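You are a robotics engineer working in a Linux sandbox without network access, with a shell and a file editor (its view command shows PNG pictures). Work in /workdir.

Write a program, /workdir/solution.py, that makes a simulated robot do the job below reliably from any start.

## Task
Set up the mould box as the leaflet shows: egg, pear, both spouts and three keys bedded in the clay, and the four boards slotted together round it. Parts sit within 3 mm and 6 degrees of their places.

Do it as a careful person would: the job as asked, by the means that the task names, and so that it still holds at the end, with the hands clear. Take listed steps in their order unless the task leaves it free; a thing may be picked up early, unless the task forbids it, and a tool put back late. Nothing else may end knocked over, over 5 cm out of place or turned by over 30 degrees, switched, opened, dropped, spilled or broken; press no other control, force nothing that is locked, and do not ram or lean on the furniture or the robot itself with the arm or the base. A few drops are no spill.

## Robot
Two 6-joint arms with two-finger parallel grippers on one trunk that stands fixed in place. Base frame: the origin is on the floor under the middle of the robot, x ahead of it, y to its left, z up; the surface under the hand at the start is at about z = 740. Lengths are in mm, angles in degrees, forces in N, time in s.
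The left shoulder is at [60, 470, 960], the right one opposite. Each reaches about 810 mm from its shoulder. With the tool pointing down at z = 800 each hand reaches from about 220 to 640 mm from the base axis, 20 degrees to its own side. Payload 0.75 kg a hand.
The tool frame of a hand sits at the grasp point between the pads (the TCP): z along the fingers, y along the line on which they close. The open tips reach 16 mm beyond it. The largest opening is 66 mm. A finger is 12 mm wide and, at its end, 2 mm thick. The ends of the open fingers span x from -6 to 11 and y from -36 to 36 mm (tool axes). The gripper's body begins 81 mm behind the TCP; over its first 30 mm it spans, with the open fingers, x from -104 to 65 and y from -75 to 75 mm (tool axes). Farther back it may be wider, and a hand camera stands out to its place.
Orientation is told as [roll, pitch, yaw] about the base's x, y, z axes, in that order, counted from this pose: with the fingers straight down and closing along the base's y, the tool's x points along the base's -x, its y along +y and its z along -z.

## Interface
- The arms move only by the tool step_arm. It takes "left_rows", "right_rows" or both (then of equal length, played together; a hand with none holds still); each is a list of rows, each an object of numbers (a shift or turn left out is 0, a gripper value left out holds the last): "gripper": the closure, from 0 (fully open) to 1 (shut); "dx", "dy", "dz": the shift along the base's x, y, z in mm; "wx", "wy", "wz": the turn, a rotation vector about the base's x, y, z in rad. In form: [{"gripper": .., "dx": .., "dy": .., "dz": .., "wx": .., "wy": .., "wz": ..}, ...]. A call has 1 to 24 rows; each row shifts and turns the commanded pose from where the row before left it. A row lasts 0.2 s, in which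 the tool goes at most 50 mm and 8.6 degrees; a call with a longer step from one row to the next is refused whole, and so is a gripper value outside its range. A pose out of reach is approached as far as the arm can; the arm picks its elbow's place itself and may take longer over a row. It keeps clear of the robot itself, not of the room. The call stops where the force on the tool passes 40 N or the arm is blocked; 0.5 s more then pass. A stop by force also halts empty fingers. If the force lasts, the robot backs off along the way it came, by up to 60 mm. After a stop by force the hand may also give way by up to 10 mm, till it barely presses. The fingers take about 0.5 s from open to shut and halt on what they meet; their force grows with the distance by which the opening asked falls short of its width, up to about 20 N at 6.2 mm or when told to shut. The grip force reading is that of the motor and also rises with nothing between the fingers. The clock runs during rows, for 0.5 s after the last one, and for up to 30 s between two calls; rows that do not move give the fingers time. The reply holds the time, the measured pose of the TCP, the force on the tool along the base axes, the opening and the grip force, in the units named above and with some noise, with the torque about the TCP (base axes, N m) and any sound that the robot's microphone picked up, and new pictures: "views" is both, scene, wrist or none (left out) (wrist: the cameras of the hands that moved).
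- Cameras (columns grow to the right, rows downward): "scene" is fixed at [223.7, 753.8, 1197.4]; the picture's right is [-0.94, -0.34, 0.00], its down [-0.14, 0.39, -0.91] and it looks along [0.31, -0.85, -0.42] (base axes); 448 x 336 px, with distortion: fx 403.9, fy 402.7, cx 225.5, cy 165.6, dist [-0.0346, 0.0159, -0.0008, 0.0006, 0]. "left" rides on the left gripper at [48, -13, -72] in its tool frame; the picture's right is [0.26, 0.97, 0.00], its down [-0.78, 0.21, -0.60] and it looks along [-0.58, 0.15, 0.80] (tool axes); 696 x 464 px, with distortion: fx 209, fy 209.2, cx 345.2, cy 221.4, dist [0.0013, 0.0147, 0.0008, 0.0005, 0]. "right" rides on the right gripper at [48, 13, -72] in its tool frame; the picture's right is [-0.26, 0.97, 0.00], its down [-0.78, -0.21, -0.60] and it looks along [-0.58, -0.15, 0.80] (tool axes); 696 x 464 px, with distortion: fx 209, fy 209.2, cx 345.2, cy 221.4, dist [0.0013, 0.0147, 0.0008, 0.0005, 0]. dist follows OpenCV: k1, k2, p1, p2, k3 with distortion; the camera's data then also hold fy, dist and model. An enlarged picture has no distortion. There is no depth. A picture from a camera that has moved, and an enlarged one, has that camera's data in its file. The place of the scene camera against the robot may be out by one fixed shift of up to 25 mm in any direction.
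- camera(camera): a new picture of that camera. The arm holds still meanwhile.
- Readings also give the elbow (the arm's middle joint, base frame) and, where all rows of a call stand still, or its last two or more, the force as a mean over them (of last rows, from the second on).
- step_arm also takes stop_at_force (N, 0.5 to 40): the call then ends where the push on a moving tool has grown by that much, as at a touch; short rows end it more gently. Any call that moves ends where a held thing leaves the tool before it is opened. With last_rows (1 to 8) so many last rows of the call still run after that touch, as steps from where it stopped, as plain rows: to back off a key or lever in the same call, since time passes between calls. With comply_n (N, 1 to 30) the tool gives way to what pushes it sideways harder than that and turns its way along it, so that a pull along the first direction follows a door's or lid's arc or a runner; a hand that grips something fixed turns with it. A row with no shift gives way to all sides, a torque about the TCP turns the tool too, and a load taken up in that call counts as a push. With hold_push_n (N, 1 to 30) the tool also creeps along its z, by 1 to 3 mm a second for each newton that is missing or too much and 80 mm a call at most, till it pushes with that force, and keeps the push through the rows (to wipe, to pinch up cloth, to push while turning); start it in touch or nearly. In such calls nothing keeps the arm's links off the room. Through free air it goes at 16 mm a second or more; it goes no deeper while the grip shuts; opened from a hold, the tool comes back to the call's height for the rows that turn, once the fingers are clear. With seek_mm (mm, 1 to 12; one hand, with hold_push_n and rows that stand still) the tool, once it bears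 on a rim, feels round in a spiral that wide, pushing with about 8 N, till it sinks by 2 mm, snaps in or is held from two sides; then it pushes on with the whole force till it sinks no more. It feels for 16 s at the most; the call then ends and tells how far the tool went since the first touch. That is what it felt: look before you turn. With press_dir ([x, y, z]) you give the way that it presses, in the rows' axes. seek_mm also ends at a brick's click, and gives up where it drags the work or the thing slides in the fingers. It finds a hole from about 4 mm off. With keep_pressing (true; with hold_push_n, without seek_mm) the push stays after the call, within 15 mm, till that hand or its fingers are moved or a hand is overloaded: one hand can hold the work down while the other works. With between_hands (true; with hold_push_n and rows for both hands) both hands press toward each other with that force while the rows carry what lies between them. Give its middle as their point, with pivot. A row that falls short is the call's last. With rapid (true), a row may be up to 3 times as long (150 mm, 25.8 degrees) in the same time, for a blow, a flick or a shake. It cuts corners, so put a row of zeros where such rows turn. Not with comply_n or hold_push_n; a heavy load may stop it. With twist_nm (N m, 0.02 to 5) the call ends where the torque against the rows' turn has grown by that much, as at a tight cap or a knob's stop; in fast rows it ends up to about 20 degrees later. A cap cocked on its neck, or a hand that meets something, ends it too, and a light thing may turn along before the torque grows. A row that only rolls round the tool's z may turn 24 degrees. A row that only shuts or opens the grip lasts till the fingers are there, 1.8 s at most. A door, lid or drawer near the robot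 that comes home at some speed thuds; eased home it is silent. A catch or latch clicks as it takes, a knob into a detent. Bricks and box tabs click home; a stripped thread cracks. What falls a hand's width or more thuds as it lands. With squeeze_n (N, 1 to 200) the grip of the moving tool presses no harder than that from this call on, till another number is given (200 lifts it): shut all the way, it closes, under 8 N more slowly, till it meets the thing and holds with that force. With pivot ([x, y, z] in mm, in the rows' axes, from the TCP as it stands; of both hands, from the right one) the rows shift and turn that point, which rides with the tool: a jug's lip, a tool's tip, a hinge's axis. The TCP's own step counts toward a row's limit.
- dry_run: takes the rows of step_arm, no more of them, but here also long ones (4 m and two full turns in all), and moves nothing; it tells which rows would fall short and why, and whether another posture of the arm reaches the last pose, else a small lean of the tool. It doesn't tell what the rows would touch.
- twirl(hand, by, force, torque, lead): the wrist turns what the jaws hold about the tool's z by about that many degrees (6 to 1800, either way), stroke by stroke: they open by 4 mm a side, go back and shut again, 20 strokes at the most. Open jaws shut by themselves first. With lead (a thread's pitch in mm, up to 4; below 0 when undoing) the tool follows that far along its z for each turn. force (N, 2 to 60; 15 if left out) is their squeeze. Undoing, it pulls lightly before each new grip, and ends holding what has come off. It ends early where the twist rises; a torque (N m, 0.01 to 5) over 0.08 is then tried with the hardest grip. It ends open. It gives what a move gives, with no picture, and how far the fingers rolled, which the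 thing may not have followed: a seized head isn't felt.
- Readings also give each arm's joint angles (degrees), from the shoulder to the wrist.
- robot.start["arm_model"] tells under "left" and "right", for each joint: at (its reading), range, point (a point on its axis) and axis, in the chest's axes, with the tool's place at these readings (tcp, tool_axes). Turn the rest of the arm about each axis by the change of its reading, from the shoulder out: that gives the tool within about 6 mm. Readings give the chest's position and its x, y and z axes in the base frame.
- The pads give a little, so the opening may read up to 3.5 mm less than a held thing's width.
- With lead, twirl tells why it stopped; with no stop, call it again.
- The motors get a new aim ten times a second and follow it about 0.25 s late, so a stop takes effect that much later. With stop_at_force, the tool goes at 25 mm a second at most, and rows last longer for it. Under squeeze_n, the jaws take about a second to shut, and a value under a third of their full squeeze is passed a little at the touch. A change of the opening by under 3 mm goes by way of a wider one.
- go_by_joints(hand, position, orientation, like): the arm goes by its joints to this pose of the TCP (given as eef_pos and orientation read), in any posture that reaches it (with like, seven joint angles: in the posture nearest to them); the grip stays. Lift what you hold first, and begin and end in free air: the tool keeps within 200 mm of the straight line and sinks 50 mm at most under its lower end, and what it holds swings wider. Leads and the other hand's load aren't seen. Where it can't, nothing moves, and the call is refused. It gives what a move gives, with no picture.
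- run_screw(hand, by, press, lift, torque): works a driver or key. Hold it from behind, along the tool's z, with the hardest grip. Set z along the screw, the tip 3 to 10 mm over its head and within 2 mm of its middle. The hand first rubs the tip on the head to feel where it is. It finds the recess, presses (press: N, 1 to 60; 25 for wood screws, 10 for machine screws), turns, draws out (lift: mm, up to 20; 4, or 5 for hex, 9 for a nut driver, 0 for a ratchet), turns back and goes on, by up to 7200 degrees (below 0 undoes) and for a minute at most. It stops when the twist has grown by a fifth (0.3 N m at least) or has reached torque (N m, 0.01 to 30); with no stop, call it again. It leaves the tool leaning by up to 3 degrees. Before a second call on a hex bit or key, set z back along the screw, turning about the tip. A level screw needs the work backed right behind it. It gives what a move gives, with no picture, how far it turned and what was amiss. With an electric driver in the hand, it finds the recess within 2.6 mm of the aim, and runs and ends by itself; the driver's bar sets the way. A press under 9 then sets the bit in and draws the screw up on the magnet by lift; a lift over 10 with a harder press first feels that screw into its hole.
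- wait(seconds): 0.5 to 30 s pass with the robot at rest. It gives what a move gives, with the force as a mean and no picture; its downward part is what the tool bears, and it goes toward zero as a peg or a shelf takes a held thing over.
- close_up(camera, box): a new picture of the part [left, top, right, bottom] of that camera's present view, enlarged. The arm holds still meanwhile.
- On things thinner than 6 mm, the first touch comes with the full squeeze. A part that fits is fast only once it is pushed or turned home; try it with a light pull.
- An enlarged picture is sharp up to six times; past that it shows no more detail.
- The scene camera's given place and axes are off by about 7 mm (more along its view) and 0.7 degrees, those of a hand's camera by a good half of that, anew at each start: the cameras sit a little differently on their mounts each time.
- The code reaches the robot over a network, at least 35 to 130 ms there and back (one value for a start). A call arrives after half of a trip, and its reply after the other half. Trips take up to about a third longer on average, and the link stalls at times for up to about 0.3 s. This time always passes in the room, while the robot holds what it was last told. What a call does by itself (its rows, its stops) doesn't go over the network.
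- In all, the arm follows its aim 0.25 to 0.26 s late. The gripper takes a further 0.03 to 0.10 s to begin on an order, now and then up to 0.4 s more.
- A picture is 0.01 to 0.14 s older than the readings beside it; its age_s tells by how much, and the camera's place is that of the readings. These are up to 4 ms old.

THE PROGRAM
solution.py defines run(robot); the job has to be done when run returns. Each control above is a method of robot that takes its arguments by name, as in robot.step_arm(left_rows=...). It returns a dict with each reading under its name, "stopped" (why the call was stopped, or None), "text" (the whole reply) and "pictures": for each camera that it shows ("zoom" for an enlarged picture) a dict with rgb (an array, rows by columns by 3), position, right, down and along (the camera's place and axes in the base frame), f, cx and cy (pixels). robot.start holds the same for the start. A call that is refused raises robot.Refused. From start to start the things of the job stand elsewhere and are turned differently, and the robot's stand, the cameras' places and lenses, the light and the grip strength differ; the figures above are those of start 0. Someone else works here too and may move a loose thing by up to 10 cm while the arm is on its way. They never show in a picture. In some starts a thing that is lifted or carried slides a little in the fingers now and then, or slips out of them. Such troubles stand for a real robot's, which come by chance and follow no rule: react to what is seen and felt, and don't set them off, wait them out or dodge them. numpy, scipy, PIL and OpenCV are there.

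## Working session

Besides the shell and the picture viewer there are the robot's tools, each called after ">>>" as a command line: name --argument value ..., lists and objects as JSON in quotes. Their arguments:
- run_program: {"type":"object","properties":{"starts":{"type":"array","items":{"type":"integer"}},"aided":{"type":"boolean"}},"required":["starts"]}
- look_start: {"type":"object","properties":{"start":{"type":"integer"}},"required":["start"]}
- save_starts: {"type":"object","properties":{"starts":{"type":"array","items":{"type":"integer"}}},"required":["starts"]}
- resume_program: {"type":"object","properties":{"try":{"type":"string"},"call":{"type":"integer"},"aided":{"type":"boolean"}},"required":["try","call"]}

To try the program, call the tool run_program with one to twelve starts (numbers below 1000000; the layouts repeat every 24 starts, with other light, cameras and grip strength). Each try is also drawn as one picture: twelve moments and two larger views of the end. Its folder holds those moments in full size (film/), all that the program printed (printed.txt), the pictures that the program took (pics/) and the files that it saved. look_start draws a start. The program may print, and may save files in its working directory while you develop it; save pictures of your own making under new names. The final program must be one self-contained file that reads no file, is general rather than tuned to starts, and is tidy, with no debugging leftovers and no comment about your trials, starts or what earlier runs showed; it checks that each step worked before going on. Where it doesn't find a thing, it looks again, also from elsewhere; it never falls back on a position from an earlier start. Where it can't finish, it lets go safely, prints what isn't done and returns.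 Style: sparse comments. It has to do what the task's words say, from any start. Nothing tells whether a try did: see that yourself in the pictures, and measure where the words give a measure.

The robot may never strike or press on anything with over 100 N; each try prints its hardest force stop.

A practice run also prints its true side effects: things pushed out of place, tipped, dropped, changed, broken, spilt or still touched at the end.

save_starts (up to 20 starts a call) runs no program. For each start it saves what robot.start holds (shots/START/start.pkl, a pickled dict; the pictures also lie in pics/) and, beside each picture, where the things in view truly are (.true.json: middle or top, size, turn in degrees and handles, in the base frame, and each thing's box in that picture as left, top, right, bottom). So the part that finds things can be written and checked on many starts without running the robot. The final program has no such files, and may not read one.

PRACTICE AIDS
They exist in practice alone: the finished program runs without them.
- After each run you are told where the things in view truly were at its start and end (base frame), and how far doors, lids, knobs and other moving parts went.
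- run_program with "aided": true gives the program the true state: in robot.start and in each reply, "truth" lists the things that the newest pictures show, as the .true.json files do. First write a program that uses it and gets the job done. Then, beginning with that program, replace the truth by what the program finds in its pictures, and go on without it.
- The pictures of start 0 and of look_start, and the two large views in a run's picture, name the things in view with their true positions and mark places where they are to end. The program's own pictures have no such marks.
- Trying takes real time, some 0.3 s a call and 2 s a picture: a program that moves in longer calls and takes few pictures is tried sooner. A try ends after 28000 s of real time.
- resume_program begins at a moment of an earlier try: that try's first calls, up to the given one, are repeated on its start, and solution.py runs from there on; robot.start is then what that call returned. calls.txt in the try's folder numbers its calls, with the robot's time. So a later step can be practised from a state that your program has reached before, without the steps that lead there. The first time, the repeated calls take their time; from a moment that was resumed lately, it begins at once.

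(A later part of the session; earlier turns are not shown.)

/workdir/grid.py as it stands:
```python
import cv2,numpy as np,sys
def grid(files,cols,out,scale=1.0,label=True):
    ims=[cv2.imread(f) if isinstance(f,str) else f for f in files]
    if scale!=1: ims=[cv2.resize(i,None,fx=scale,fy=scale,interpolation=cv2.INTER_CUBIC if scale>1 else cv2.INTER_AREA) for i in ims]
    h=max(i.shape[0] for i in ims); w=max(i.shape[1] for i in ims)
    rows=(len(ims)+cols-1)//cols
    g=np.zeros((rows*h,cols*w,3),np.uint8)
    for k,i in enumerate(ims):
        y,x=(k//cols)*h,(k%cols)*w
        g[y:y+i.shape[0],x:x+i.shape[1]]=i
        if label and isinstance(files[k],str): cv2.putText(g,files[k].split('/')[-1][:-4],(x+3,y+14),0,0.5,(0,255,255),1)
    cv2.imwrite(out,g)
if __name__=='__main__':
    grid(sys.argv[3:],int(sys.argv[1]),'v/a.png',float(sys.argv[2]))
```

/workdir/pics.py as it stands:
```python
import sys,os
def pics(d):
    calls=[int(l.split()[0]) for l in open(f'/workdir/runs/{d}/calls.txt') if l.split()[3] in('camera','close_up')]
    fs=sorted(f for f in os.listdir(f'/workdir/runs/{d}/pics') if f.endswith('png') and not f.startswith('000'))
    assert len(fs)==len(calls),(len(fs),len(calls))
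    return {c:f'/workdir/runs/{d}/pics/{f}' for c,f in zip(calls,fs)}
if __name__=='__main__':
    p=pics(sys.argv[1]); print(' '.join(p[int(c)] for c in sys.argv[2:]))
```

```bash
cd /workdir/dev; cat p9_job.py
```

```text
# --------------------------------------------------------------------- the job

REGRASP = 5.0
BEDDED = sum(STOCK[kind] for kind in PARTS)
# The way down into a place, as (outward, up) from it and the lower edge's outward swing.
# A long board comes in over its batten and feels its way along the clay; a short one swings past the clay's edge.
DESCENT = {"key": [(0, 14, 0), (0, -1, 0)],
           "long": [(11, 50, 0), (11, 22.5, 0), (-2.8, 20.5, 0), (-2.2, 11, 0), (-0.3, 6, 0), (0, 0, 0)],
           "short": [(0.3, 88, 0), (0.3, 44, 0), (0.5, 35, 0), (0.8, 32, 3), (0.8, 22, 3), (0.5, 14, 0), (0.3, -1, 0)]}
# About where a thing is left for a new grip.
SPOTS = ((330, 0), (400, -220), (400, 220), (420, -420), (420, 420))
# How far the mould or the rack may be drawn nearer and how much askew, and what speaks against it.
DRAWS = [(0, 0, 0)] + [(distance, turn * DEG, cost + 2 * bool(turn))
                       for distance, cost in ((38, 4), (80, 9), (120, 12)) for turn in (0, -20, 20)]


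class Job(World):

    # Planning

    def spots(self, kind):
        """Poses on free table in which a thing can be left for a new grip."""
        room = cv2.distanceTransform(np.uint8(self.free & ~covered(self.bodies(), 6)), cv2.DIST_L2, 5) * CELL
        if kind in BOARDS:
            rests = ([(flat(0, 0, yaw * DEG, HIGH / 2), 22) for yaw in range(0, 180, 30)]
                     + [(frame(THICK / 2 * Z, rot(Z * yaw * DEG) @ LYING), 56) for yaw in range(0, 360, 90)])
        else:
            rests = [(resting(height * Z, toward * DEG, rise), PARTS[kind].size + 22)
                     for height, rise in RESTS[kind] if height < 20 for toward in range(0, 1 if abs(rise) > 1 else 360, 30)]
        poses = []
        for rest, needed in rests:
            steps = np.outer(np.linspace(-90, 90, 7) * (kind in BOARDS), rest[:2, 0] / CELL).round().astype(int)
            cramped = np.min([np.roll(room, step, (0, 1)) for step in steps], 0) < needed
            for wanted in SPOTS[:5 if kind in BOARDS else 3]:
                cost = norm(GRID - wanted) + 1e4 * cramped
                if cost.min() < 200:
                    poses.append(shifted(rest, np.r_[GRID[np.unravel_index(cost.argmin(), cost.shape)], TABLE]))
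        return poses

    def place_costs(self, kind, pose, bodies, final=True):
        """For each hand and grasp, the cost of leaving a thing at this pose; a board held by a tab can't be slotted in."""
        barred = 99 * final * by_tab(kind, grasps(kind)[0])
        return np.concatenate([rate_grasps(arm.hand, kind, pose, bodies, True)[0] + barred for arm in self.arms])

    def stations(self, index, bodies, aside):
        """Where a thing may go next, its place first: the poses, each grasp's cost there, and the cost from there on."""
        kind, place = PLACES[index]
        poses = [self.mould.pose @ place] + (self.spots(kind) if aside else [])
        table = np.array([self.place_costs(kind, pose, bodies, pose is poses[0]) for pose in poses])
        legs = (table[:, None] + table).min(-1) + REGRASP
        onward = np.r_[0, legs[1:, 0]]
        for _ in range(3):
            onward[1:] = (legs + onward)[1:].min(1)
        return poses, table, onward

    def candidates(self, index):
        """The things that may go to a place; one that is in it or has fallen on the mould comes first."""
        loose = [t for t in self.things if t.kind == PLACES[index][0] and t.place is None]
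        fallen = [t for t in loose if t.slot is None and abs((inv(self.mould.pose) @ t.pose)[:2, 3]).max() < 105 + t.shape.size / 2]
        return [self.occupant(index)] if self.occupant(index) else fallen[:1] or loose

    def plan(self, index):
        """The hand, the thing and the tool's frame to take it with, and the stations for its way."""
        kind, things = PLACES[index][0], self.candidates(index)
        if self.lacking(kind):
            raise Trouble(f"a {kind} was not found")
        picks = [[rate_grasps(arm.hand, kind, thing.pose, self.bodies(thing), False) for arm in self.arms] for thing in things]
        costs, frames = (np.array([np.concatenate([rated[k] for rated in pick]) for pick in picks]) for k in (0, 1))
        for T in self.tried:
            alike = (frames[..., :3, :3] * T[:3, :3]).sum((-1, -2)) - 3
            costs += 4 * np.exp(4 * alike) * (norm(frames[..., :3, 3] - T[:3, 3]) < 30)
        for aside in (False, True):
            stations = _, table, onward = self.stations(index, self.bodies(things[0] if len(things) == 1 else None), aside)
            total = costs + np.minimum((table + onward[:, None]).min(0), 90)
            if total.min() < REGRASP + 4:
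                break
        if not np.isfinite(table[0].min()):
            raise Trouble(f"no hand can reach the {kind}'s place")
        if not np.isfinite(total.min()):
            if things[0].slot is None and things[0].place is None and self.draw_rack(things[0]):
                self.dislodge(things[0])
            for thing in things:
                self.forget(thing)
            raise Trouble(f"no hand can take the {kind}")
        which, grasp = np.unravel_index(total.argmin(), total.shape)
        self.detail = total.min()
        return self.arms[2 * grasp // total.shape[1]], things[which], frames[which, grasp], stations

    def delivery(self, arm, poses, onward):
        """For the grip as it is: the best station's cost and number, the thing's turn there and how much higher to let go."""
        kind = arm.held.kind
        frames = np.reshape(poses, (-1, 1, 4, 4)) @ turns(kind, 4) @ arm.grasp
        cost, raised = rate(arm.hand, kind, frames, self.bodies(), True)
        cost = cost + onward[:, None] + 0.15 * abs(inverse(arm.hand, frames)[0] - arm.goal).max(-1)
        if not np.isfinite(cost).any():
            raise Trouble(f"the {kind} can't be put down as it is held")
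        station, turn = np.unravel_index(cost.argmin(), cost.shape)
        return station, turns(kind, 4)[turn], raised[station, turn]

    # Handling

    def holds(self, arm):
        width = PINCH[arm.held.kind][1]
        return 0.55 * width - 1 < arm.gap < 1.3 * width + 6

    def check_grip(self, arm):
        if not self.holds(arm):
            raise Trouble(f"the {arm.held.kind} is not in the hand")

    def reach(self, arm, T):
        arm.move(backed(T, 42))
        arm.arrive(backed(T, 30), T[:3, 2], 1.6)
        arm.move(T, step=5)

    def close_in(self, arm, thing, T):
        """Bring the open fingers round a thing, after a new look at it."""
        kind, grasp = thing.kind, inv(thing.pose) @ T
        self.go(arm, backed(T, 60), TAB + 5 if by_tab(kind, grasp) else PINCH[kind][1] + (24 if kind in BOARDS else 14))
        self.refit(arm, thing)
        if stride(thing.pose @ grasp, T, 15, 12 * DEG) > 1:
            raise Trouble(f"the {kind} has moved")
        self.reach(arm, thing.pose @ grasp)
        return thing.pose @ grasp

    def look_at_held(self, arm):
        return arm.look() if arm.held.kind in BOARDS else arm.look_at(apply(arm.pose, 10 * Z), arm.held.shape.size + 10)

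    def pick(self, arm, thing, T):
        self.tried.append(T)
        T = self.close_in(arm, thing, T)
        grasp = inv(thing.pose) @ arm.pose @ frame((inv(arm.pose) @ T)[1, 3] * Y)
        arm.grip(0, 4)
        arm.held, arm.grasp, arm.taken = thing, grasp, grasp
        thing.place, thing.seated, thing.proven, thing.doubted, thing.pressed = None, None, False, False, False
        self.check_grip(arm)
        arm.move(lifted(arm.pose, 30 if thing.kind in PARTS or thing.slot is not None else 45), step=4)
        self.check_grip(arm)
        self.filled, thing.slot = [slot for slot in self.filled if slot != thing.slot], None
        self.fit_held(arm, [self.look_at_held(arm)])
        arm.taken = arm.grasp

    def withdraw(self, arm, wider):
        if wider:
            arm.grip(arm.gap + wider, 2)
        arm.follow(arm.straight(backed(arm.pose, 12), step=3) + [arm.joints(backed(arm.pose, back)) for back in (18, 26, 34)], hold=0)
        arm.move(backed(arm.target, 24), step=12, gap=OPEN)

    def release(self, arm, place=None):
        thing = arm.held
        thing.pose, thing.place, arm.held = arm.pose @ inv(arm.grasp), place, None
        self.withdraw(arm, 4.5 if by_tab(thing.kind, arm.grasp) else 16 if thing.kind in BOARDS else 8)

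    def lower(self, arm, stages, slack=4.8, along=0 * X):
        """Go down in short steps, keeping the place true `along`; false if the thing meets something before the end."""
        start, back = arm.target, 0 * X
        for stage in stages:
            count = int(stride(start, stage, 10, 1)) + 1
            for T in (blend(start, stage, (i + 1) / count) for i in range(count)):
                arm.move(shifted(T, back), step=2.5)
                lag = (arm.pose - T)[:3, 3]
                if lag[2] > 6.5:
                    return arm.pose[2, 3] - stages[-1][2, 3] < slack
                if T[2, 3] - stages[-1][2, 3] > 44 and lag[2] < 2.5:
                    arm.learn()
                else:
                    back = back - 0.5 * (lag @ along) * along
            start = stage
        return lag[2] < slack

    def set_aside(self, arm, pose, raised):
        thing, standing = arm.held, abs(pose[2, 2]) > 0.9
        self.go(arm, lifted(pose @ arm.grasp, 25))
        self.check_grip(arm)
        with contextlib.suppress(Trouble):
            self.fit_held(arm, [self.look_at_held(arm)])
        T = lifted(pose @ arm.grasp, -2 if standing else raised)
        arm.arrive(lifted(T, 16), -Z, 1.6)
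        self.lower(arm, [T])
        self.release(arm)
        thing.pose = frame([*thing.pose[:2, 3], pose[2, 3]], pose[:3, :3])

    def lay_down(self, arm):
        """Put a thing on free table as it comes, as low as the hand can."""
        thing, spots = arm.held, [pose[:3, 3] for pose in self.spots(arm.held.kind)]
        points = np.r_[HOUSING_POINTS, finger_points(round(arm.gap) + 8), with_margin(apply(inv(arm.grasp), thing.shape.tips), 0)]
        frames = np.array([frame(at - R @ inv(arm.grasp)[:3, 3], R) for at in spots[::3] for R in attitudes()]).reshape(-1, 4, 4)
        frames = lifted(frames, -clearance(frames, points, []))
        poses = frames @ inv(arm.grasp)
        cost = (poses[:, 2, 3] / 2 + 20 * abs(poses[:, 2, 2]) * (thing.kind in PARTS) + strain(arm.hand, frames)
                + strain(arm.hand, lifted(frames, 40)) + 99 * (clearance(frames, points, self.bodies(), 0) < 10))
        if not np.isfinite(cost).any():
            raise Trouble(f"there is no room to put the {thing.kind} down")
        T = frames[cost.argmin()]
        self.go(arm, lifted(T, 30))
        self.lower(arm, [T])
        self.release(arm)
        self.forget(thing)

    def aim_for(self, index, mould):
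        """A place's pose; for a short board, that of the slots as they stand."""
        kind, place = PLACES[index]
        poses = [inv(self.mould.pose) @ t.pose for t in self.riders(self.mould) if t.kind == "long"]
        if kind == "short" and len(poses) == 2:
            side = np.sign(place[0, 3])
            ends = [apply(pose, (side * np.sign(pose[0, 0]) * SHORT_AT, 0, 20)) for pose in poses]
            ends = [np.r_[side * max(side * x, SHORT_AT - 0.8), y, place[2, 3]] for x, y, _ in ends]
            place = frame(np.mean(ends, 0), rot(Z * wrap(heading(ends[1] - ends[0]) - np.pi / 2, np.pi)) @ ACROSS)
        return mould @ place

    def insert(self, arm, index, turn, raised):
        kind, place = PLACES[index]
        way = DESCENT.get(kind, [(0, raised + 10, 0), (0, -1, 0)])

        def tools(mould):
            goal, outward = self.aim_for(index, mould) @ turn, mould[:3, :3] @ unit(place[:3, 3] * [1, 1, 0])
            return [frame(goal[:3, 3] + out * outward + (max(up, raised - 1) if raised else up) * Z,
                          rot(np.cross(outward, Z) * swing * DEG) @ goal[:3, :3]) @ arm.grasp for out, up, swing in way]

        self.go(arm, lifted(tools(self.mould.pose)[0], 0 if kind == "short" else 8))
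        failures, settled, planned = 0, 0, arm.grasp
        for _ in range(20):
            self.check_grip(arm)
            if failures or kind in BOARDS:
                self.watch(arm)
            view = arm.look()
            mould = self.sight_mould(view)
            self.fit_held(arm, [view if kind in BOARDS else self.look_at_held(arm)] + self.from_aside(arm, mould))
            if kind in BOARDS and stride(arm.grasp, planned, np.inf, 13 * DEG) > 1:
                raise Trouble(f"the {kind} has turned in the fingers")
            hover, *stages = tools(shifted(mould, 1.3 * (failures > 1) * rot(2.4 * failures * Z)[0]))
            miss = (arm.pose @ inv(arm.grasp))[:3, 3] - (hover @ inv(arm.grasp))[:3, 3]
            self.detail = miss, stride(arm.pose, hover, np.inf, DEG)
            if miss[0] < -15 and not self.riders(self.mould):
                raise Trouble("the mould has moved away")
            if norm(miss[:2]) > 15:
                self.go(arm, lifted(hover, 8))
                continue
            askew = stride(arm.pose, hover, np.inf, (2 if kind in BOARDS else 3) * DEG) > 1
            if settled < 1 or settled < 4 and (norm(miss[:2]) > 1.4 or askew):
                settled += 1
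                arm.arrive(hover, -Z, 0.8, 6)
                if kind not in ("egg", "pear"):
                    continue
            elif norm(miss[:2]) > 4:
                break
            if self.lower(arm, stages, 10 if kind in BOARDS else 7.8 if kind == "key" else 5.5, mould[:3, 0] * (kind == "long")):
                return self.release(arm, index)
            arm.move(hover, step=4)
            failures, settled = failures + 1, 0
            if failures == (3 if kind in BOARDS else 5):
                break
        for thing in self.riders(self.mould):
            if thing.kind in ("spout", "long"):
                thing.seated, thing.proven = None, False
        raise Trouble(f"the {kind} doesn't go into its place")

    # Sliding things

    def shove(self, point, way, distance, top, moving):
        """Push with the shut fingertips, which meet the thing at the point and no more than `top` above it."""
        frames = np.tile(np.eye(4), (len(attitudes()), 1, 1))
        tips = (finger_points(0)[:, :3] - [PAD_X, 0, TIP]) @ attitudes().transpose(0, 2, 1)
        rise = -tips[..., 2].min(1)
        tips[..., 2] += rise[:, None]
        lead = np.where(tips[..., 2] < top, tips @ way, -np.inf).max(1)
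        frames[:, :3, :3] = attitudes()
        frames[:, :3, 3] = point - attitudes() @ [PAD_X, 0, TIP] + np.outer(rise, Z) - np.outer(lead, way)
        starts, ends = frame(-10 * way) @ frames, frame(distance * way) @ frames
        points = np.r_[HOUSING_POINTS, finger_points(0)]
        staying = [body for body in self.bodies() if not any(body[1] is thing.pose for thing in moving)]
        room = np.minimum(clearance(starts, points, self.bodies()), clearance(ends, points, staying))
        cost = beyond(lead, 0, 6) + beyond(lean_of(frames), 0, 35 * DEG) + np.where(room > -0.5, beyond(-room, -1, 1), np.inf)
< truncated lines 275-282 >
...tarts[best], 30))
        arm.arrive(lifted(starts[best], 20), -Z, 1.6)
        if not self.lower(arm, [starts[best]]):
            raise Trouble("the fingers met something on their way down")
        arm.slide(ends[best])
        arm.move(shifted(arm.pose, 3 * Z - 8 * way), step=3, hold=0)
        arm.move(lifted(arm.target, 55), step=12)
        arm.grip(OPEN)
        return arm

    def press(self, thing):
        """Bed a part that sits high or tilted by a push on its higher end."""
        thing.pressed, thing.seated, axis = True, None, thing.pose[:3, 2]
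        along = 0.65 * thing.shape.size * np.sign(axis[2])
        top = thing.shape.size * axis if thing.kind == "key" else along * axis + thing.shape.radius(along) * Z
        return self.shove(thing.pose[:3, 3] + top, -Z, 5, 11, [thing])

    def dislodge(self, thing):
        """Push a fallen thing the way that gives it most room."""
        middle, points = thing.pose[:3, 3], apply(thing.pose, thing.shape.tips)

        def merit(way):
            steps = np.array([frame(2 * Z + t * way) for t in range(0, 41, 8)])
            room = clearance(steps, with_margin(points, 0), self.bodies(thing), 0)
            return min(room[-1], 25) + 5 * min(room.min() - room[0], 0) - 0.15 * abs(middle[0] + 40 * way[0] - 400)

        for way in sorted((rot(Z * turn * DEG)[0] for turn in range(0, 360, 20)), key=merit)[:-9:-1]:
            with contextlib.suppress(Trouble):
                return self.shove(middle + ((points - middle) @ way).min() * way - 2 * Z, way, 40, 11, [thing])

    def drag(self, arm, base, shift, dip=0):
        """Draw the base along by what is between the fingers."""
        start = arm.pose
        arm.slide(shifted(start, shift), dip)
        moved = (arm.pose - start)[:3, 3] * [1, 1, 0]
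        arm.trim = np.zeros(6)
        arm.move(arm.pose)
        self.relocate(base, shifted(base.pose, moved))

    def best_draw(self, base, way, burden):
        """The shift of the mould or the rack that eases the work most and meets least on its way."""
        moving = [base, *self.riders(base)]
        points = with_margin(np.concatenate([apply(t.pose, t.shape.edges[::4, :3]) for t in moving]), 0)
        staying = [body for body in self.bodies() if not any(body[1] is t.pose for t in moving)]
        best = np.inf, None
        for distance, turn, cost in DRAWS:
            shift = distance * rot(Z * turn) @ way
            for shape, pose in staying:
                room = clearance(np.array([frame(t * shift) for t in np.linspace(0, 1, 7)]), points, [(shape, pose)], 0)
                cost += (room.min() < min(room[0] - 2, 8)) * (8 if isinstance(shape, Turned) else 30)
            if cost < best[0]:
                best = min(best, (cost + burden(shift), shift), key=lambda option: option[0])
            self.detail = log("draw", base.kind, distance, turn / DEG, cost, best[0])
        return best[1]

    def draw_mould(self):
        """Draw the mould nearer if its far side is hard to reach; true if it isn't."""
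        def burden(shift):
            pose, taker = shifted(self.mould.pose, shift), self.arms[int(bool(self.rack) and self.rack.pose[1, 3] < 0)]
            bodies, total = [(MOULD, pose), PLATFORM], 99 * (shift.any() and pose[0, 3] < 390)
            for kind, place in PLACES[BEDDED:]:
                costs = self.place_costs(kind, pose @ place, bodies).reshape(2, -1).min(1)
                total += 1.3 * min(40, *(cost + REGRASP * (arm is not taker) for cost, arm in zip(costs, self.arms)))
                bodies.append((BOARDS[kind], pose @ place))
            return total

        side = min((X, -X, Y, -Y), key=lambda side: self.mould.pose[0, :3] @ side)
        shift = self.best_draw(self.mould, self.mould.pose[:3, :3] @ side, burden)
        if not shift.any():
            return True
        holds, gap, cost = hooks(side)
        frames = self.mould.pose @ holds
        cost = cost + beyond(lean_of(frames), 0, 35 * DEG) + 99 * (clearance(frames, HOUSING_POINTS, self.bodies()) < 0)
        way = np.array([frames, lifted(frames, 60), frame(shift) @ frames])
        costs = np.array([cost + strain(arm.hand, way).max(0) for arm in self.arms])
        if not np.isfinite(costs.min()):
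            raise Trouble("no hand can draw the mould")
        which, best = np.unravel_index(costs.argmin(), costs.shape)
        arm, goal = self.arms[which], self.mould.pose[:3, 3] + shift
        self.detail = log("hook", arm.hand, side, costs.min(), tool(frames[best]), six(holds[best]))
        self.go(arm, backed(frames[best], 60), gap)
        pose = self.sight_mould(arm.look())
        if norm(pose[:3, 3] + shift - goal) > 15:
            return False
        self.reach(arm, pose @ holds[best])
        self.drag(arm, self.mould, shift + 18 * unit(shift), 12)
        arm.move(shifted(arm.target, -3 * unit(shift)), hold=0)
        self.withdraw(arm, 0)
        self.sight_mould(arm.look())
        return norm(self.mould.pose[:3, 3] - goal) < 15

    def draw_rack(self, *stuck):
        """Draw the rack nearer if a board in it, or a thing stuck behind it, is hard to reach; true if that gains nothing."""
        boards = self.riders(self.rack)

        def costs(thing, shift):
            others = [(t.shape, shifted(t.pose, shift)) for t in boards if t is not thing] + self.fixtures
            pose = thing.pose if thing in stuck else shifted(thing.pose, shift)
            rated = [rate_grasps(arm.hand, thing.kind, pose, others, False) for arm in self.arms]
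            return [np.concatenate([part[k] for part in rated]) for k in (0, 1)]

        if not boards:
            return True
        shift = self.best_draw(self.rack, self.rack.pose[:3, 1] * -np.sign(self.rack.pose[0, 1]),
                               lambda shift: sum(min(costs(thing, shift)[0].min(), 40) for thing in stuck or boards))
        if not shift.any():
            return True
        board = max(boards, key=lambda board: board.pose[:3, 3] @ shift)
        cost, frames = costs(board, 0 * X)
        cost = cost + costs(board, shift)[0] + (apply(inv(board.pose), frames[:, :3, 3])[:, 0] / 12)**2
        if not np.isfinite(cost.min()):
            return True
        arm = self.arms[2 * cost.argmin() // len(cost)]
        self.close_in(arm, board, frames[cost.argmin()])
        arm.grip(0, 4)
        self.drag(arm, self.rack, shift)
        self.withdraw(arm, 7)
        self.refit(arm, board)

    def restore_rack(self):
        """Push the rack back if it was drawn far; true once it is near where it stood."""
        if not self.rack:
            raise Trouble("the rack was not found")
        rack, back = self.rack, (self.rack_home - self.rack.pose)[:3, 3]
        if norm(back) < 40:
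            return True
        side = -Y * np.sign(rack.pose[:3, 1] @ back)
        way = -rack.pose[:3, :3] @ side
        self.shove(apply(rack.pose, 84.3 * side + 15 * Z), way, back @ way - 8, 12, [rack])
        self.relocate(rack, shifted(rack.pose, (back @ way - 8) * way))
        if not self.sight_rack(rack.pose):
            raise Trouble("the rack doesn't show clearly")

    # Checking

    def measure(self, arm, thing, wide, aside, mould):
        """The fit of a thing in its place, with the mould at this pose; the true place is preferred."""
        (kind, place), move = PLACES[thing.place], mould @ inv(self.mould.pose)
        guess = nearest_turn(kind, mould @ place, thing.pose)
        others = [(shape, lifted(move @ pose, -(shape is MOULD and kind in PARTS))) for shape, pose in self.bodies(thing)]
        if kind in BOARDS:
            views, sigma, rivals = [wide] + aside, [2, 1, 1.5, 0.02, 0.012, 0.01], [guess @ frame(step) for step in (8 * Z, 7 * X, -7 * X)]
        else:
            views, sigma = [arm.look_at(guess[:3, 3], thing.shape.size + 18)] + aside, [2, 2, 1.5, 0.03, 0.03, 1e-3]
            rivals = [guess @ frame(out * Z) for out in ((5, 10) if kind == "spout" else (5,))]
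        fit = best_fit(views, thing.shape, [guess], sigma, 6, others)
        if fit.support < 0.88:
            rival = best_fit(views, thing.shape, rivals + [move @ thing.pose], sigma, 6, others)
            fit = rival if rival.support > fit.support + (0.15 if thing.proven else 0.05) else fit
        self.detail = views
        return fit

    def inspect(self, arm, things):
        """Judge things that have been put in their places; in doubt they are left for another look."""
        wide = arm.look()
        mould = self.sight_mould(wide)
        aside = self.from_aside(arm, mould)
        for thing in things:
            (kind, place), fit = PLACES[thing.place], self.measure(arm, thing, wide, aside, mould)
            shift, turn = offset(Thing(kind, inv(mould) @ fit.pose), place)
            plan = shift[:2] * {"long": (1, 0.5), "short": (0.6, 0.8)}.get(kind, 1)
            error = max(norm(plan) / 2.6, abs(shift[2] - 0.6) / 2.5, turn / ((5 + thing.pressed) * DEG))
            limit = 1.5 if thing.proven else 1.15 if thing.doubted else 1
            if fit.support > 0.5 and error < limit or thing.proven and fit.seen < 2 * thing.shape.size:
                thing.seated, thing.proven, thing.doubted = True, True, False
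                along = np.clip(shift @ place[:3, 0], -2.5, 2.5) * (kind in BOARDS)
                thing.pose = self.mould.pose @ place @ frame(along * X)
            elif not thing.doubted and (fit.support < 0.85 or error < 2 or thing.proven):
                thing.seated, thing.doubted = None, True
            elif fit.support > 0.6:
                thing.seated, thing.proven, thing.doubted = False, False, False
                thing.pose = self.mould.pose @ inv(mould) @ fit.pose
            else:
                self.forget(thing)
            self.detail = self.detail_hook(thing, fit, self.detail, shift, turn)
        if self.lost:
            raise Trouble(f"the {self.lost[0].kind} is not in its place")

    def survey(self, things):
        self.inspect(self.face(apply(self.mould.pose, 40 * Z), 230), things)

    # The whole

    def is_filled(self, index):
        return bool(self.occupant(index) and self.occupant(index).seated)

    def advance(self, last):
        """One step toward filling the places up to this one; true once they are filled."""
        if not self.riders(self.mould):
            self.attempt(self.draw_mould)
        for index in range(last + 1):
            thing, (kind, place) = self.occupant(index), PLACES[index]
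            while thing and thing.seated is None:
                self.survey([thing])
            if not self.is_filled(index):
                break
        else:
            self.tried = []
            return True
        if thing and kind in PARTS:
            shift, turn = offset(thing, self.mould.pose @ place)
            x, y, z = shift @ self.mould.pose[:3, :3]
            if kind == "spout" and abs(x) < 4 and y > 1 and z < 3 and turn < 15 * DEG:
                thing.seated = None
                point = apply(self.mould.pose, place[:3, 3] + [0, y + 13.6, 1.5])
                return self.inspect(self.shove(point, -self.mould.pose[:3, 1], y + 2.2, 11, [thing]), [thing])
            if np.hypot(x, y) < 4 and not thing.pressed:
                return self.inspect(self.press(thing), [thing])
        arm, thing, T, (poses, _, onward) = self.plan(index)
        self.pick(arm, thing, T)
        onward[0] = 99 * by_tab(kind, arm.grasp)
        station, turn, raised = self.delivery(arm, poses, onward)
        if station:
            self.set_aside(arm, poses[station] @ turn, raised)
        else:
            self.insert(arm, index, turn, raised)
            self.inspect(arm, [thing])

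    def put_away(self, arm):
        """Free a hand that still has a thing."""
        thing = arm.held
        if not self.holds(arm):
            arm.held, thing.slot = None, None
            self.forget(thing)
            return
        if arm.pose[2, 3] < TABLE + (170 if thing.kind in BOARDS else 80):
            arm.follow(np.linspace(arm.goal, arm.raised(arm.goal, 50), 9)[1:])
        poses = self.spots(thing.kind)
        try:
            station, turn, raised = self.delivery(arm, poses, np.zeros(len(poses)))
        except Trouble:
            return self.lay_down(arm)
        self.set_aside(arm, poses[station] @ turn, raised)

    def recover(self):
        for arm in self.arms:
            arm.unsure = True
            if arm.held:
                self.put_away(arm)
            if arm.pose[2, 3] < TABLE + 95:
                arm.grip(arm.gap + 6)
                arm.follow(np.linspace(arm.goal, arm.raised(arm.goal, 50), 9)[1:])

    def regroup(self):
        self.recover()
        return self.take_stock()

    def persist(self, step, *arguments, tries=14):
        """Repeat a step till it tells that it is done, clearing up after each mishap."""
        trouble = None
        for _ in range(tries):
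            try:
                if trouble:
                    self.regroup()
                    trouble = None
                if step(*arguments):
                    return
            except Exception as error:
                trouble = error
                print(f"Trying again: {error}")
                self.detail = troubled(error)
        raise Trouble(trouble or "it would not come right")

    def complete(self, count):
        """Fill the first so many places, and see that all of them hold."""
        for index in range(count):
            self.persist(self.advance, index)
        self.survey(self.riders(self.mould))
        while doubted := [thing for thing in self.riders(self.mould) if thing.seated is None]:
            self.survey(doubted)
        return all(map(self.is_filled, range(count)))

    def attempt(self, step):
        """A step that only eases the work or tidies up, so the job goes on without it."""
        try:
            self.persist(step, tries=3)
        except Trouble as error:
            print(f"Left as it is: {error}")
            self.persist(self.regroup, tries=2)

    def work(self):
        self.persist(self.take_stock, self.calibrate(), tries=4)
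        self.persist(self.complete, BEDDED, tries=4)
        self.attempt(self.draw_rack)
        self.persist(self.complete, len(PLACES), tries=4)
        self.attempt(self.restore_rack)

    def stand_down(self):
        """Put down what is still held, and take the hands away."""
        for step in (self.recover, self.recover, *[functools.partial(self.park, arm) for arm in self.arms]):
                step()


def run(robot):
    job = Job(robot)
    try:
        job.work()
    except Exception as error:
        print(f"Giving up: {error}")
    job.stand_down()
    missing = [kind for index, (kind, _) in enumerate(PLACES) if not job.is_filled(index)]
    print(f"Not in place: {', '.join(missing)}" if missing else "The mould box is set up.")
```

View /workdir/runs/045_start196/film.png

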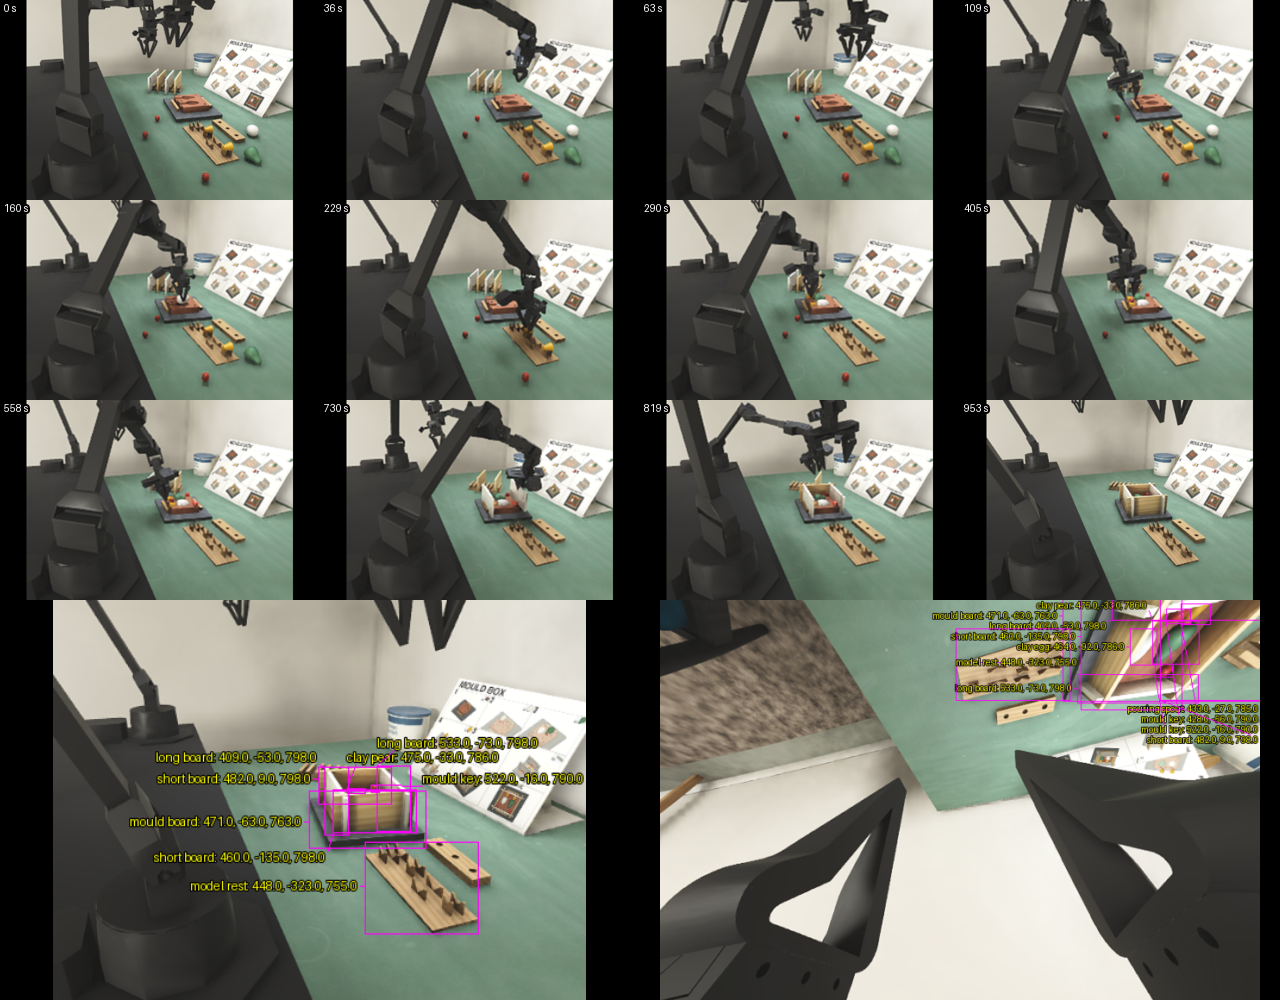

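View /workdir/runs/045_start198/film.png

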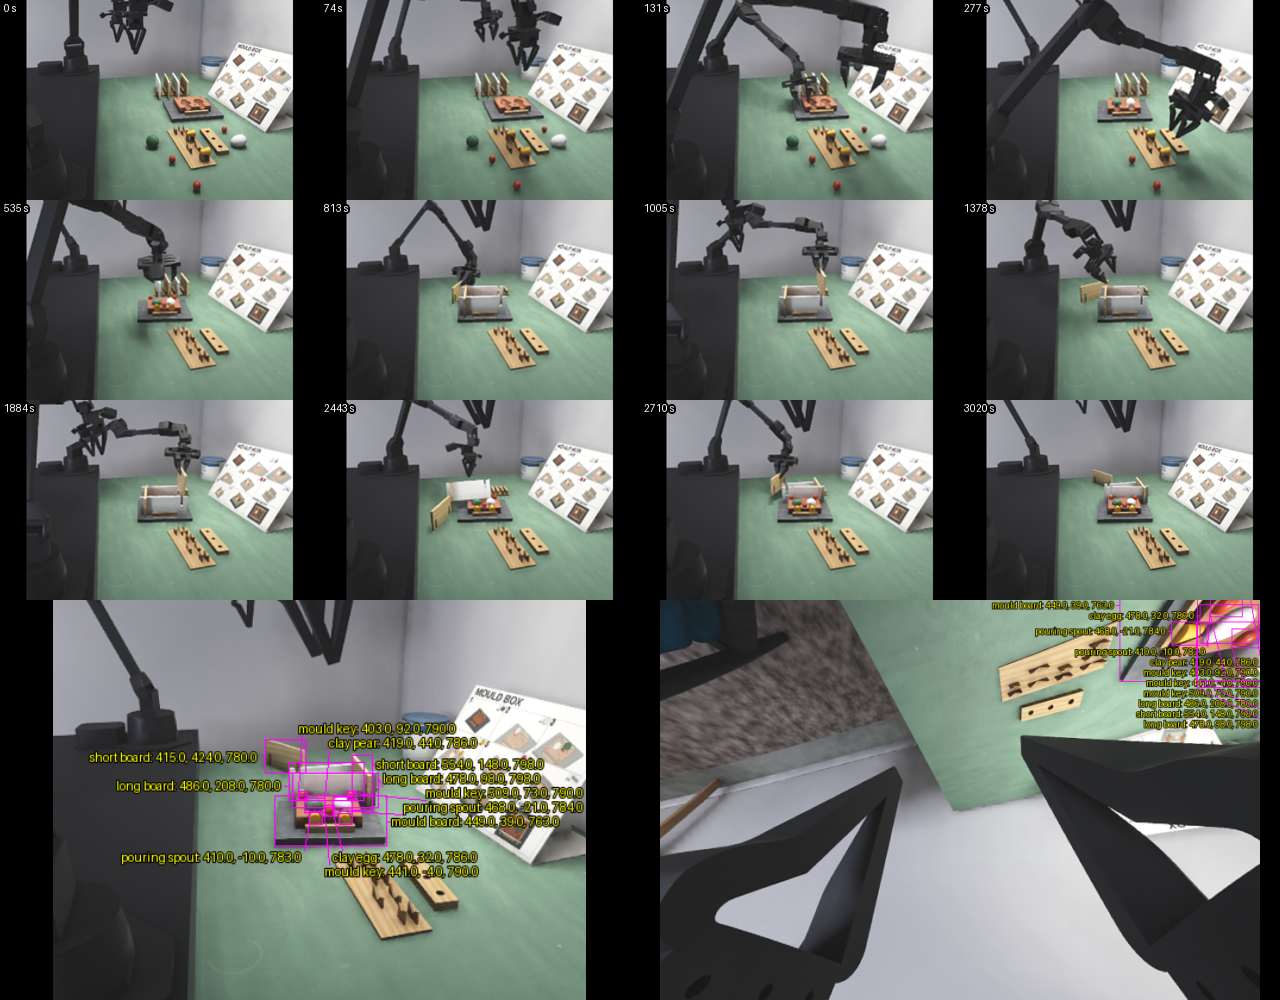

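```bash
cd /workdir; cat runs/045_start198/printed.txt; grep -v step_arm runs/045_start196/calls.txt | awk '{printf "%s:%s:%s ", $1,$2,substr($4,1,3)}'; echo; ls runs/045_start196/pics | head -5; ls runs/045_start196/pics | wc -l; cat dev/pics.py dev/grid.py; nproc
```

```text
Trying again: the short has turned in the fingers
Trying again: the short doesn't go into its place
Trying again: the short doesn't go into its place
Trying again: something is in the left hand's way
Trying again: the short doesn't go into its place
Trying again: the short doesn't go into its place
Trying again: the short doesn't go into its place
Trying again: the short is not where it was
Trying again: the short doesn't go into its place
Trying again: something is in the left hand's way
Trying again: the short doesn't go into its place
Trying again: the short doesn't go into its place
Trying again: the short doesn't go into its place
Trying again: the mould doesn't show clearly
Trying again: the long is not where it was
Trying again: the short has moved
Trying again: the left arm stopped: stopped in row 3 (left hand): the force on the tool passed its limit at 41 N (the readings are from after the stop); the commanded pose is now the measured one
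Trying again: the short can't be put down as it is held
Trying again: the mould doesn't show clearly
Trying again: the mould doesn't show clearly
Trying again: the mould doesn't show clearly
Trying again: the mould doesn't show clearly
Trying again: the mould doesn't show clearly
Trying again: the left arm stopped: stopped in row 11 (left hand): the force on the tool passed its limit at 43 N (the readings are from after the stop); the commanded pose is now the measured one
Trying again: the left arm stopped: stopped in row 6 (left hand): the force on the tool passed its limit at 41 N (the readings are from after the stop); the commanded pose is now the measured one
Trying again: the left arm stopped: stopped in row 6 (left hand): the force on the tool passed its limit at 41 N (the readings are from after the stop); the commanded pose is now the measured one
Trying again: something is in the left hand's way
Trying again: something is in the left hand's way
Giving up: something is in the left hand's way
Not in place: short
2:3.6:go_ 3:3.7:clo 4:3.9:cam 6:6.3:go_ 7:6.3:clo 8:6.5:cam 9:6.6:cam 12:14.1:cam 14:16.9:cam 16:19.9:cam 18:22.1:cam 20:24.8:cam 24:35.9:cam 26:38.8:cam 28:42.2:cam 30:45.3:cam 32:48.6:cam 36:58.9:cam 38:62.6:cam 40:67.0:cam 41:71.3:clo 42:72.3:clo 44:75.8:clo 46:79.6:clo 47:80.1:clo 49:84.0:clo 51:86.8:clo 53:90.4:clo 55:94.6:cam 57:97.1:cam 60:105.7:cam 74:125.5:cam 77:136.2:go_ 78:136.2:clo 84:146.2:clo 88:160.4:cam 89:160.6:clo 90:160.7:clo 100:177.3:cam 101:177.4:clo 102:177.6:clo 104:182.1:clo 110:192.0:clo 112:197.2:cam 113:197.3:clo 114:197.4:clo 125:215.7:cam 126:215.9:clo 127:216.0:clo 129:220.2:clo 135:231.0:clo 138:240.2:cam 139:240.4:clo 140:240.4:clo 144:247.2:cam 145:247.3:clo 146:247.4:clo 152:255.1:cam 153:255.3:clo 154:255.5:clo 156:260.0:clo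 162:270.4:clo 165:279.1:cam 166:279.3:clo 167:279.4:clo 174:292.7:cam 175:292.9:clo 176:292.9:clo 182:300.8:cam 183:301.0:clo 184:301.2:clo 198:322.7:cam 199:322.8:clo 200:323.1:clo 203:332.9:go_ 204:333.0:clo 210:342.9:clo 212:346.4:cam 213:346.6:clo 214:346.6:clo 216:349.4:cam 217:349.6:clo 218:349.6:clo 224:357.0:cam 225:357.2:clo 226:357.5:clo 229:364.6:clo 236:377.0:clo 239:383.3:cam 240:383.5:clo 241:383.6:clo 245:390.9:cam 246:391.1:clo 247:391.1:clo 253:398.9:cam 254:399.2:clo 255:399.4:clo 258:410.0:clo 267:427.0:go_ 268:427.1:cam 270:430.4:cam 273:439.8:go_ 274:439.9:cam 276:443.1:cam 278:446.0:cam 280:448.7:cam 282:450.9:cam 284:452.8:cam 286:456.6:cam 288:459.9:cam 290:463.4:clo 293:472.9:clo 299:483.6:clo 303:496.1:cam 304:496.3:clo 305:496.4:clo 310:506.0:cam 311:506.2:clo 312:506.3:clo 314:509.2:cam 315:509.5:clo 316:509.7:clo 322:517.9:cam 323:518.1:clo 324:518.4:clo 326:521.0:cam 327:521.3:clo 328:521.5:clo 329:521.7:clo 330:522.0:clo 331:522.1:clo 332:522.3:clo 333:522.4:clo 334:522.5:clo 336:525.1:cam 337:525.3:clo 338:525.6:clo 351:545.5:cam 352:545.7:clo 353:546.0:clo 355:549.5:go_ 356:549.6:cam 357:549.9:clo 358:550.2:clo 371:568.7:cam 372:569.0:clo 373:569.3:clo 375:572.8:go_ 376:572.9:cam 377:573.2:clo 378:573.5:clo 379:573.6:clo 380:573.8:clo 381:573.9:clo 382:574.0:clo 383:574.2:clo 384:574.3:clo 389:587.7:cam 395:597.0:cam 400:615.9:cam 401:616.1:clo 404:620.9:cam 405:621.1:clo 417:637.5:cam 418:637.7:clo 422:655.5:cam 428:665.3:cam 430:670.6:cam 440:693.1:cam 448:707.7:cam 451:717.2:cam 452:717.4:clo 456:724.8:cam 457:724.9:clo 469:741.9:cam 470:742.1:clo 473:752.4:cam 479:762.0:cam 484:780.3:cam 485:780.5:clo 488:785.2:cam 489:785.5:clo 505:810.0:cam 506:810.2:clo 510:824.9:cam 516:839.3:cam 520:851.4:cam 532:876.5:cam 538:887.1:cam 541:895.5:cam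 542:895.7:clo 548:906.9:cam 549:907.2:clo 565:931.9:cam 566:932.1:clo 569:940.0:cam 570:940.3:clo 571:941.2:clo 572:941.4:clo 573:941.6:clo 574:941.7:clo 575:941.8:clo 576:941.9:clo 577:942.1:clo 580:952.7:go_ 
000_left.json
000_left.png
000_right.json
000_right.png
000_scene.json
398
2cat: dev/pics.py: No such file or directory
cat: dev/grid.py: No such file or directory
```

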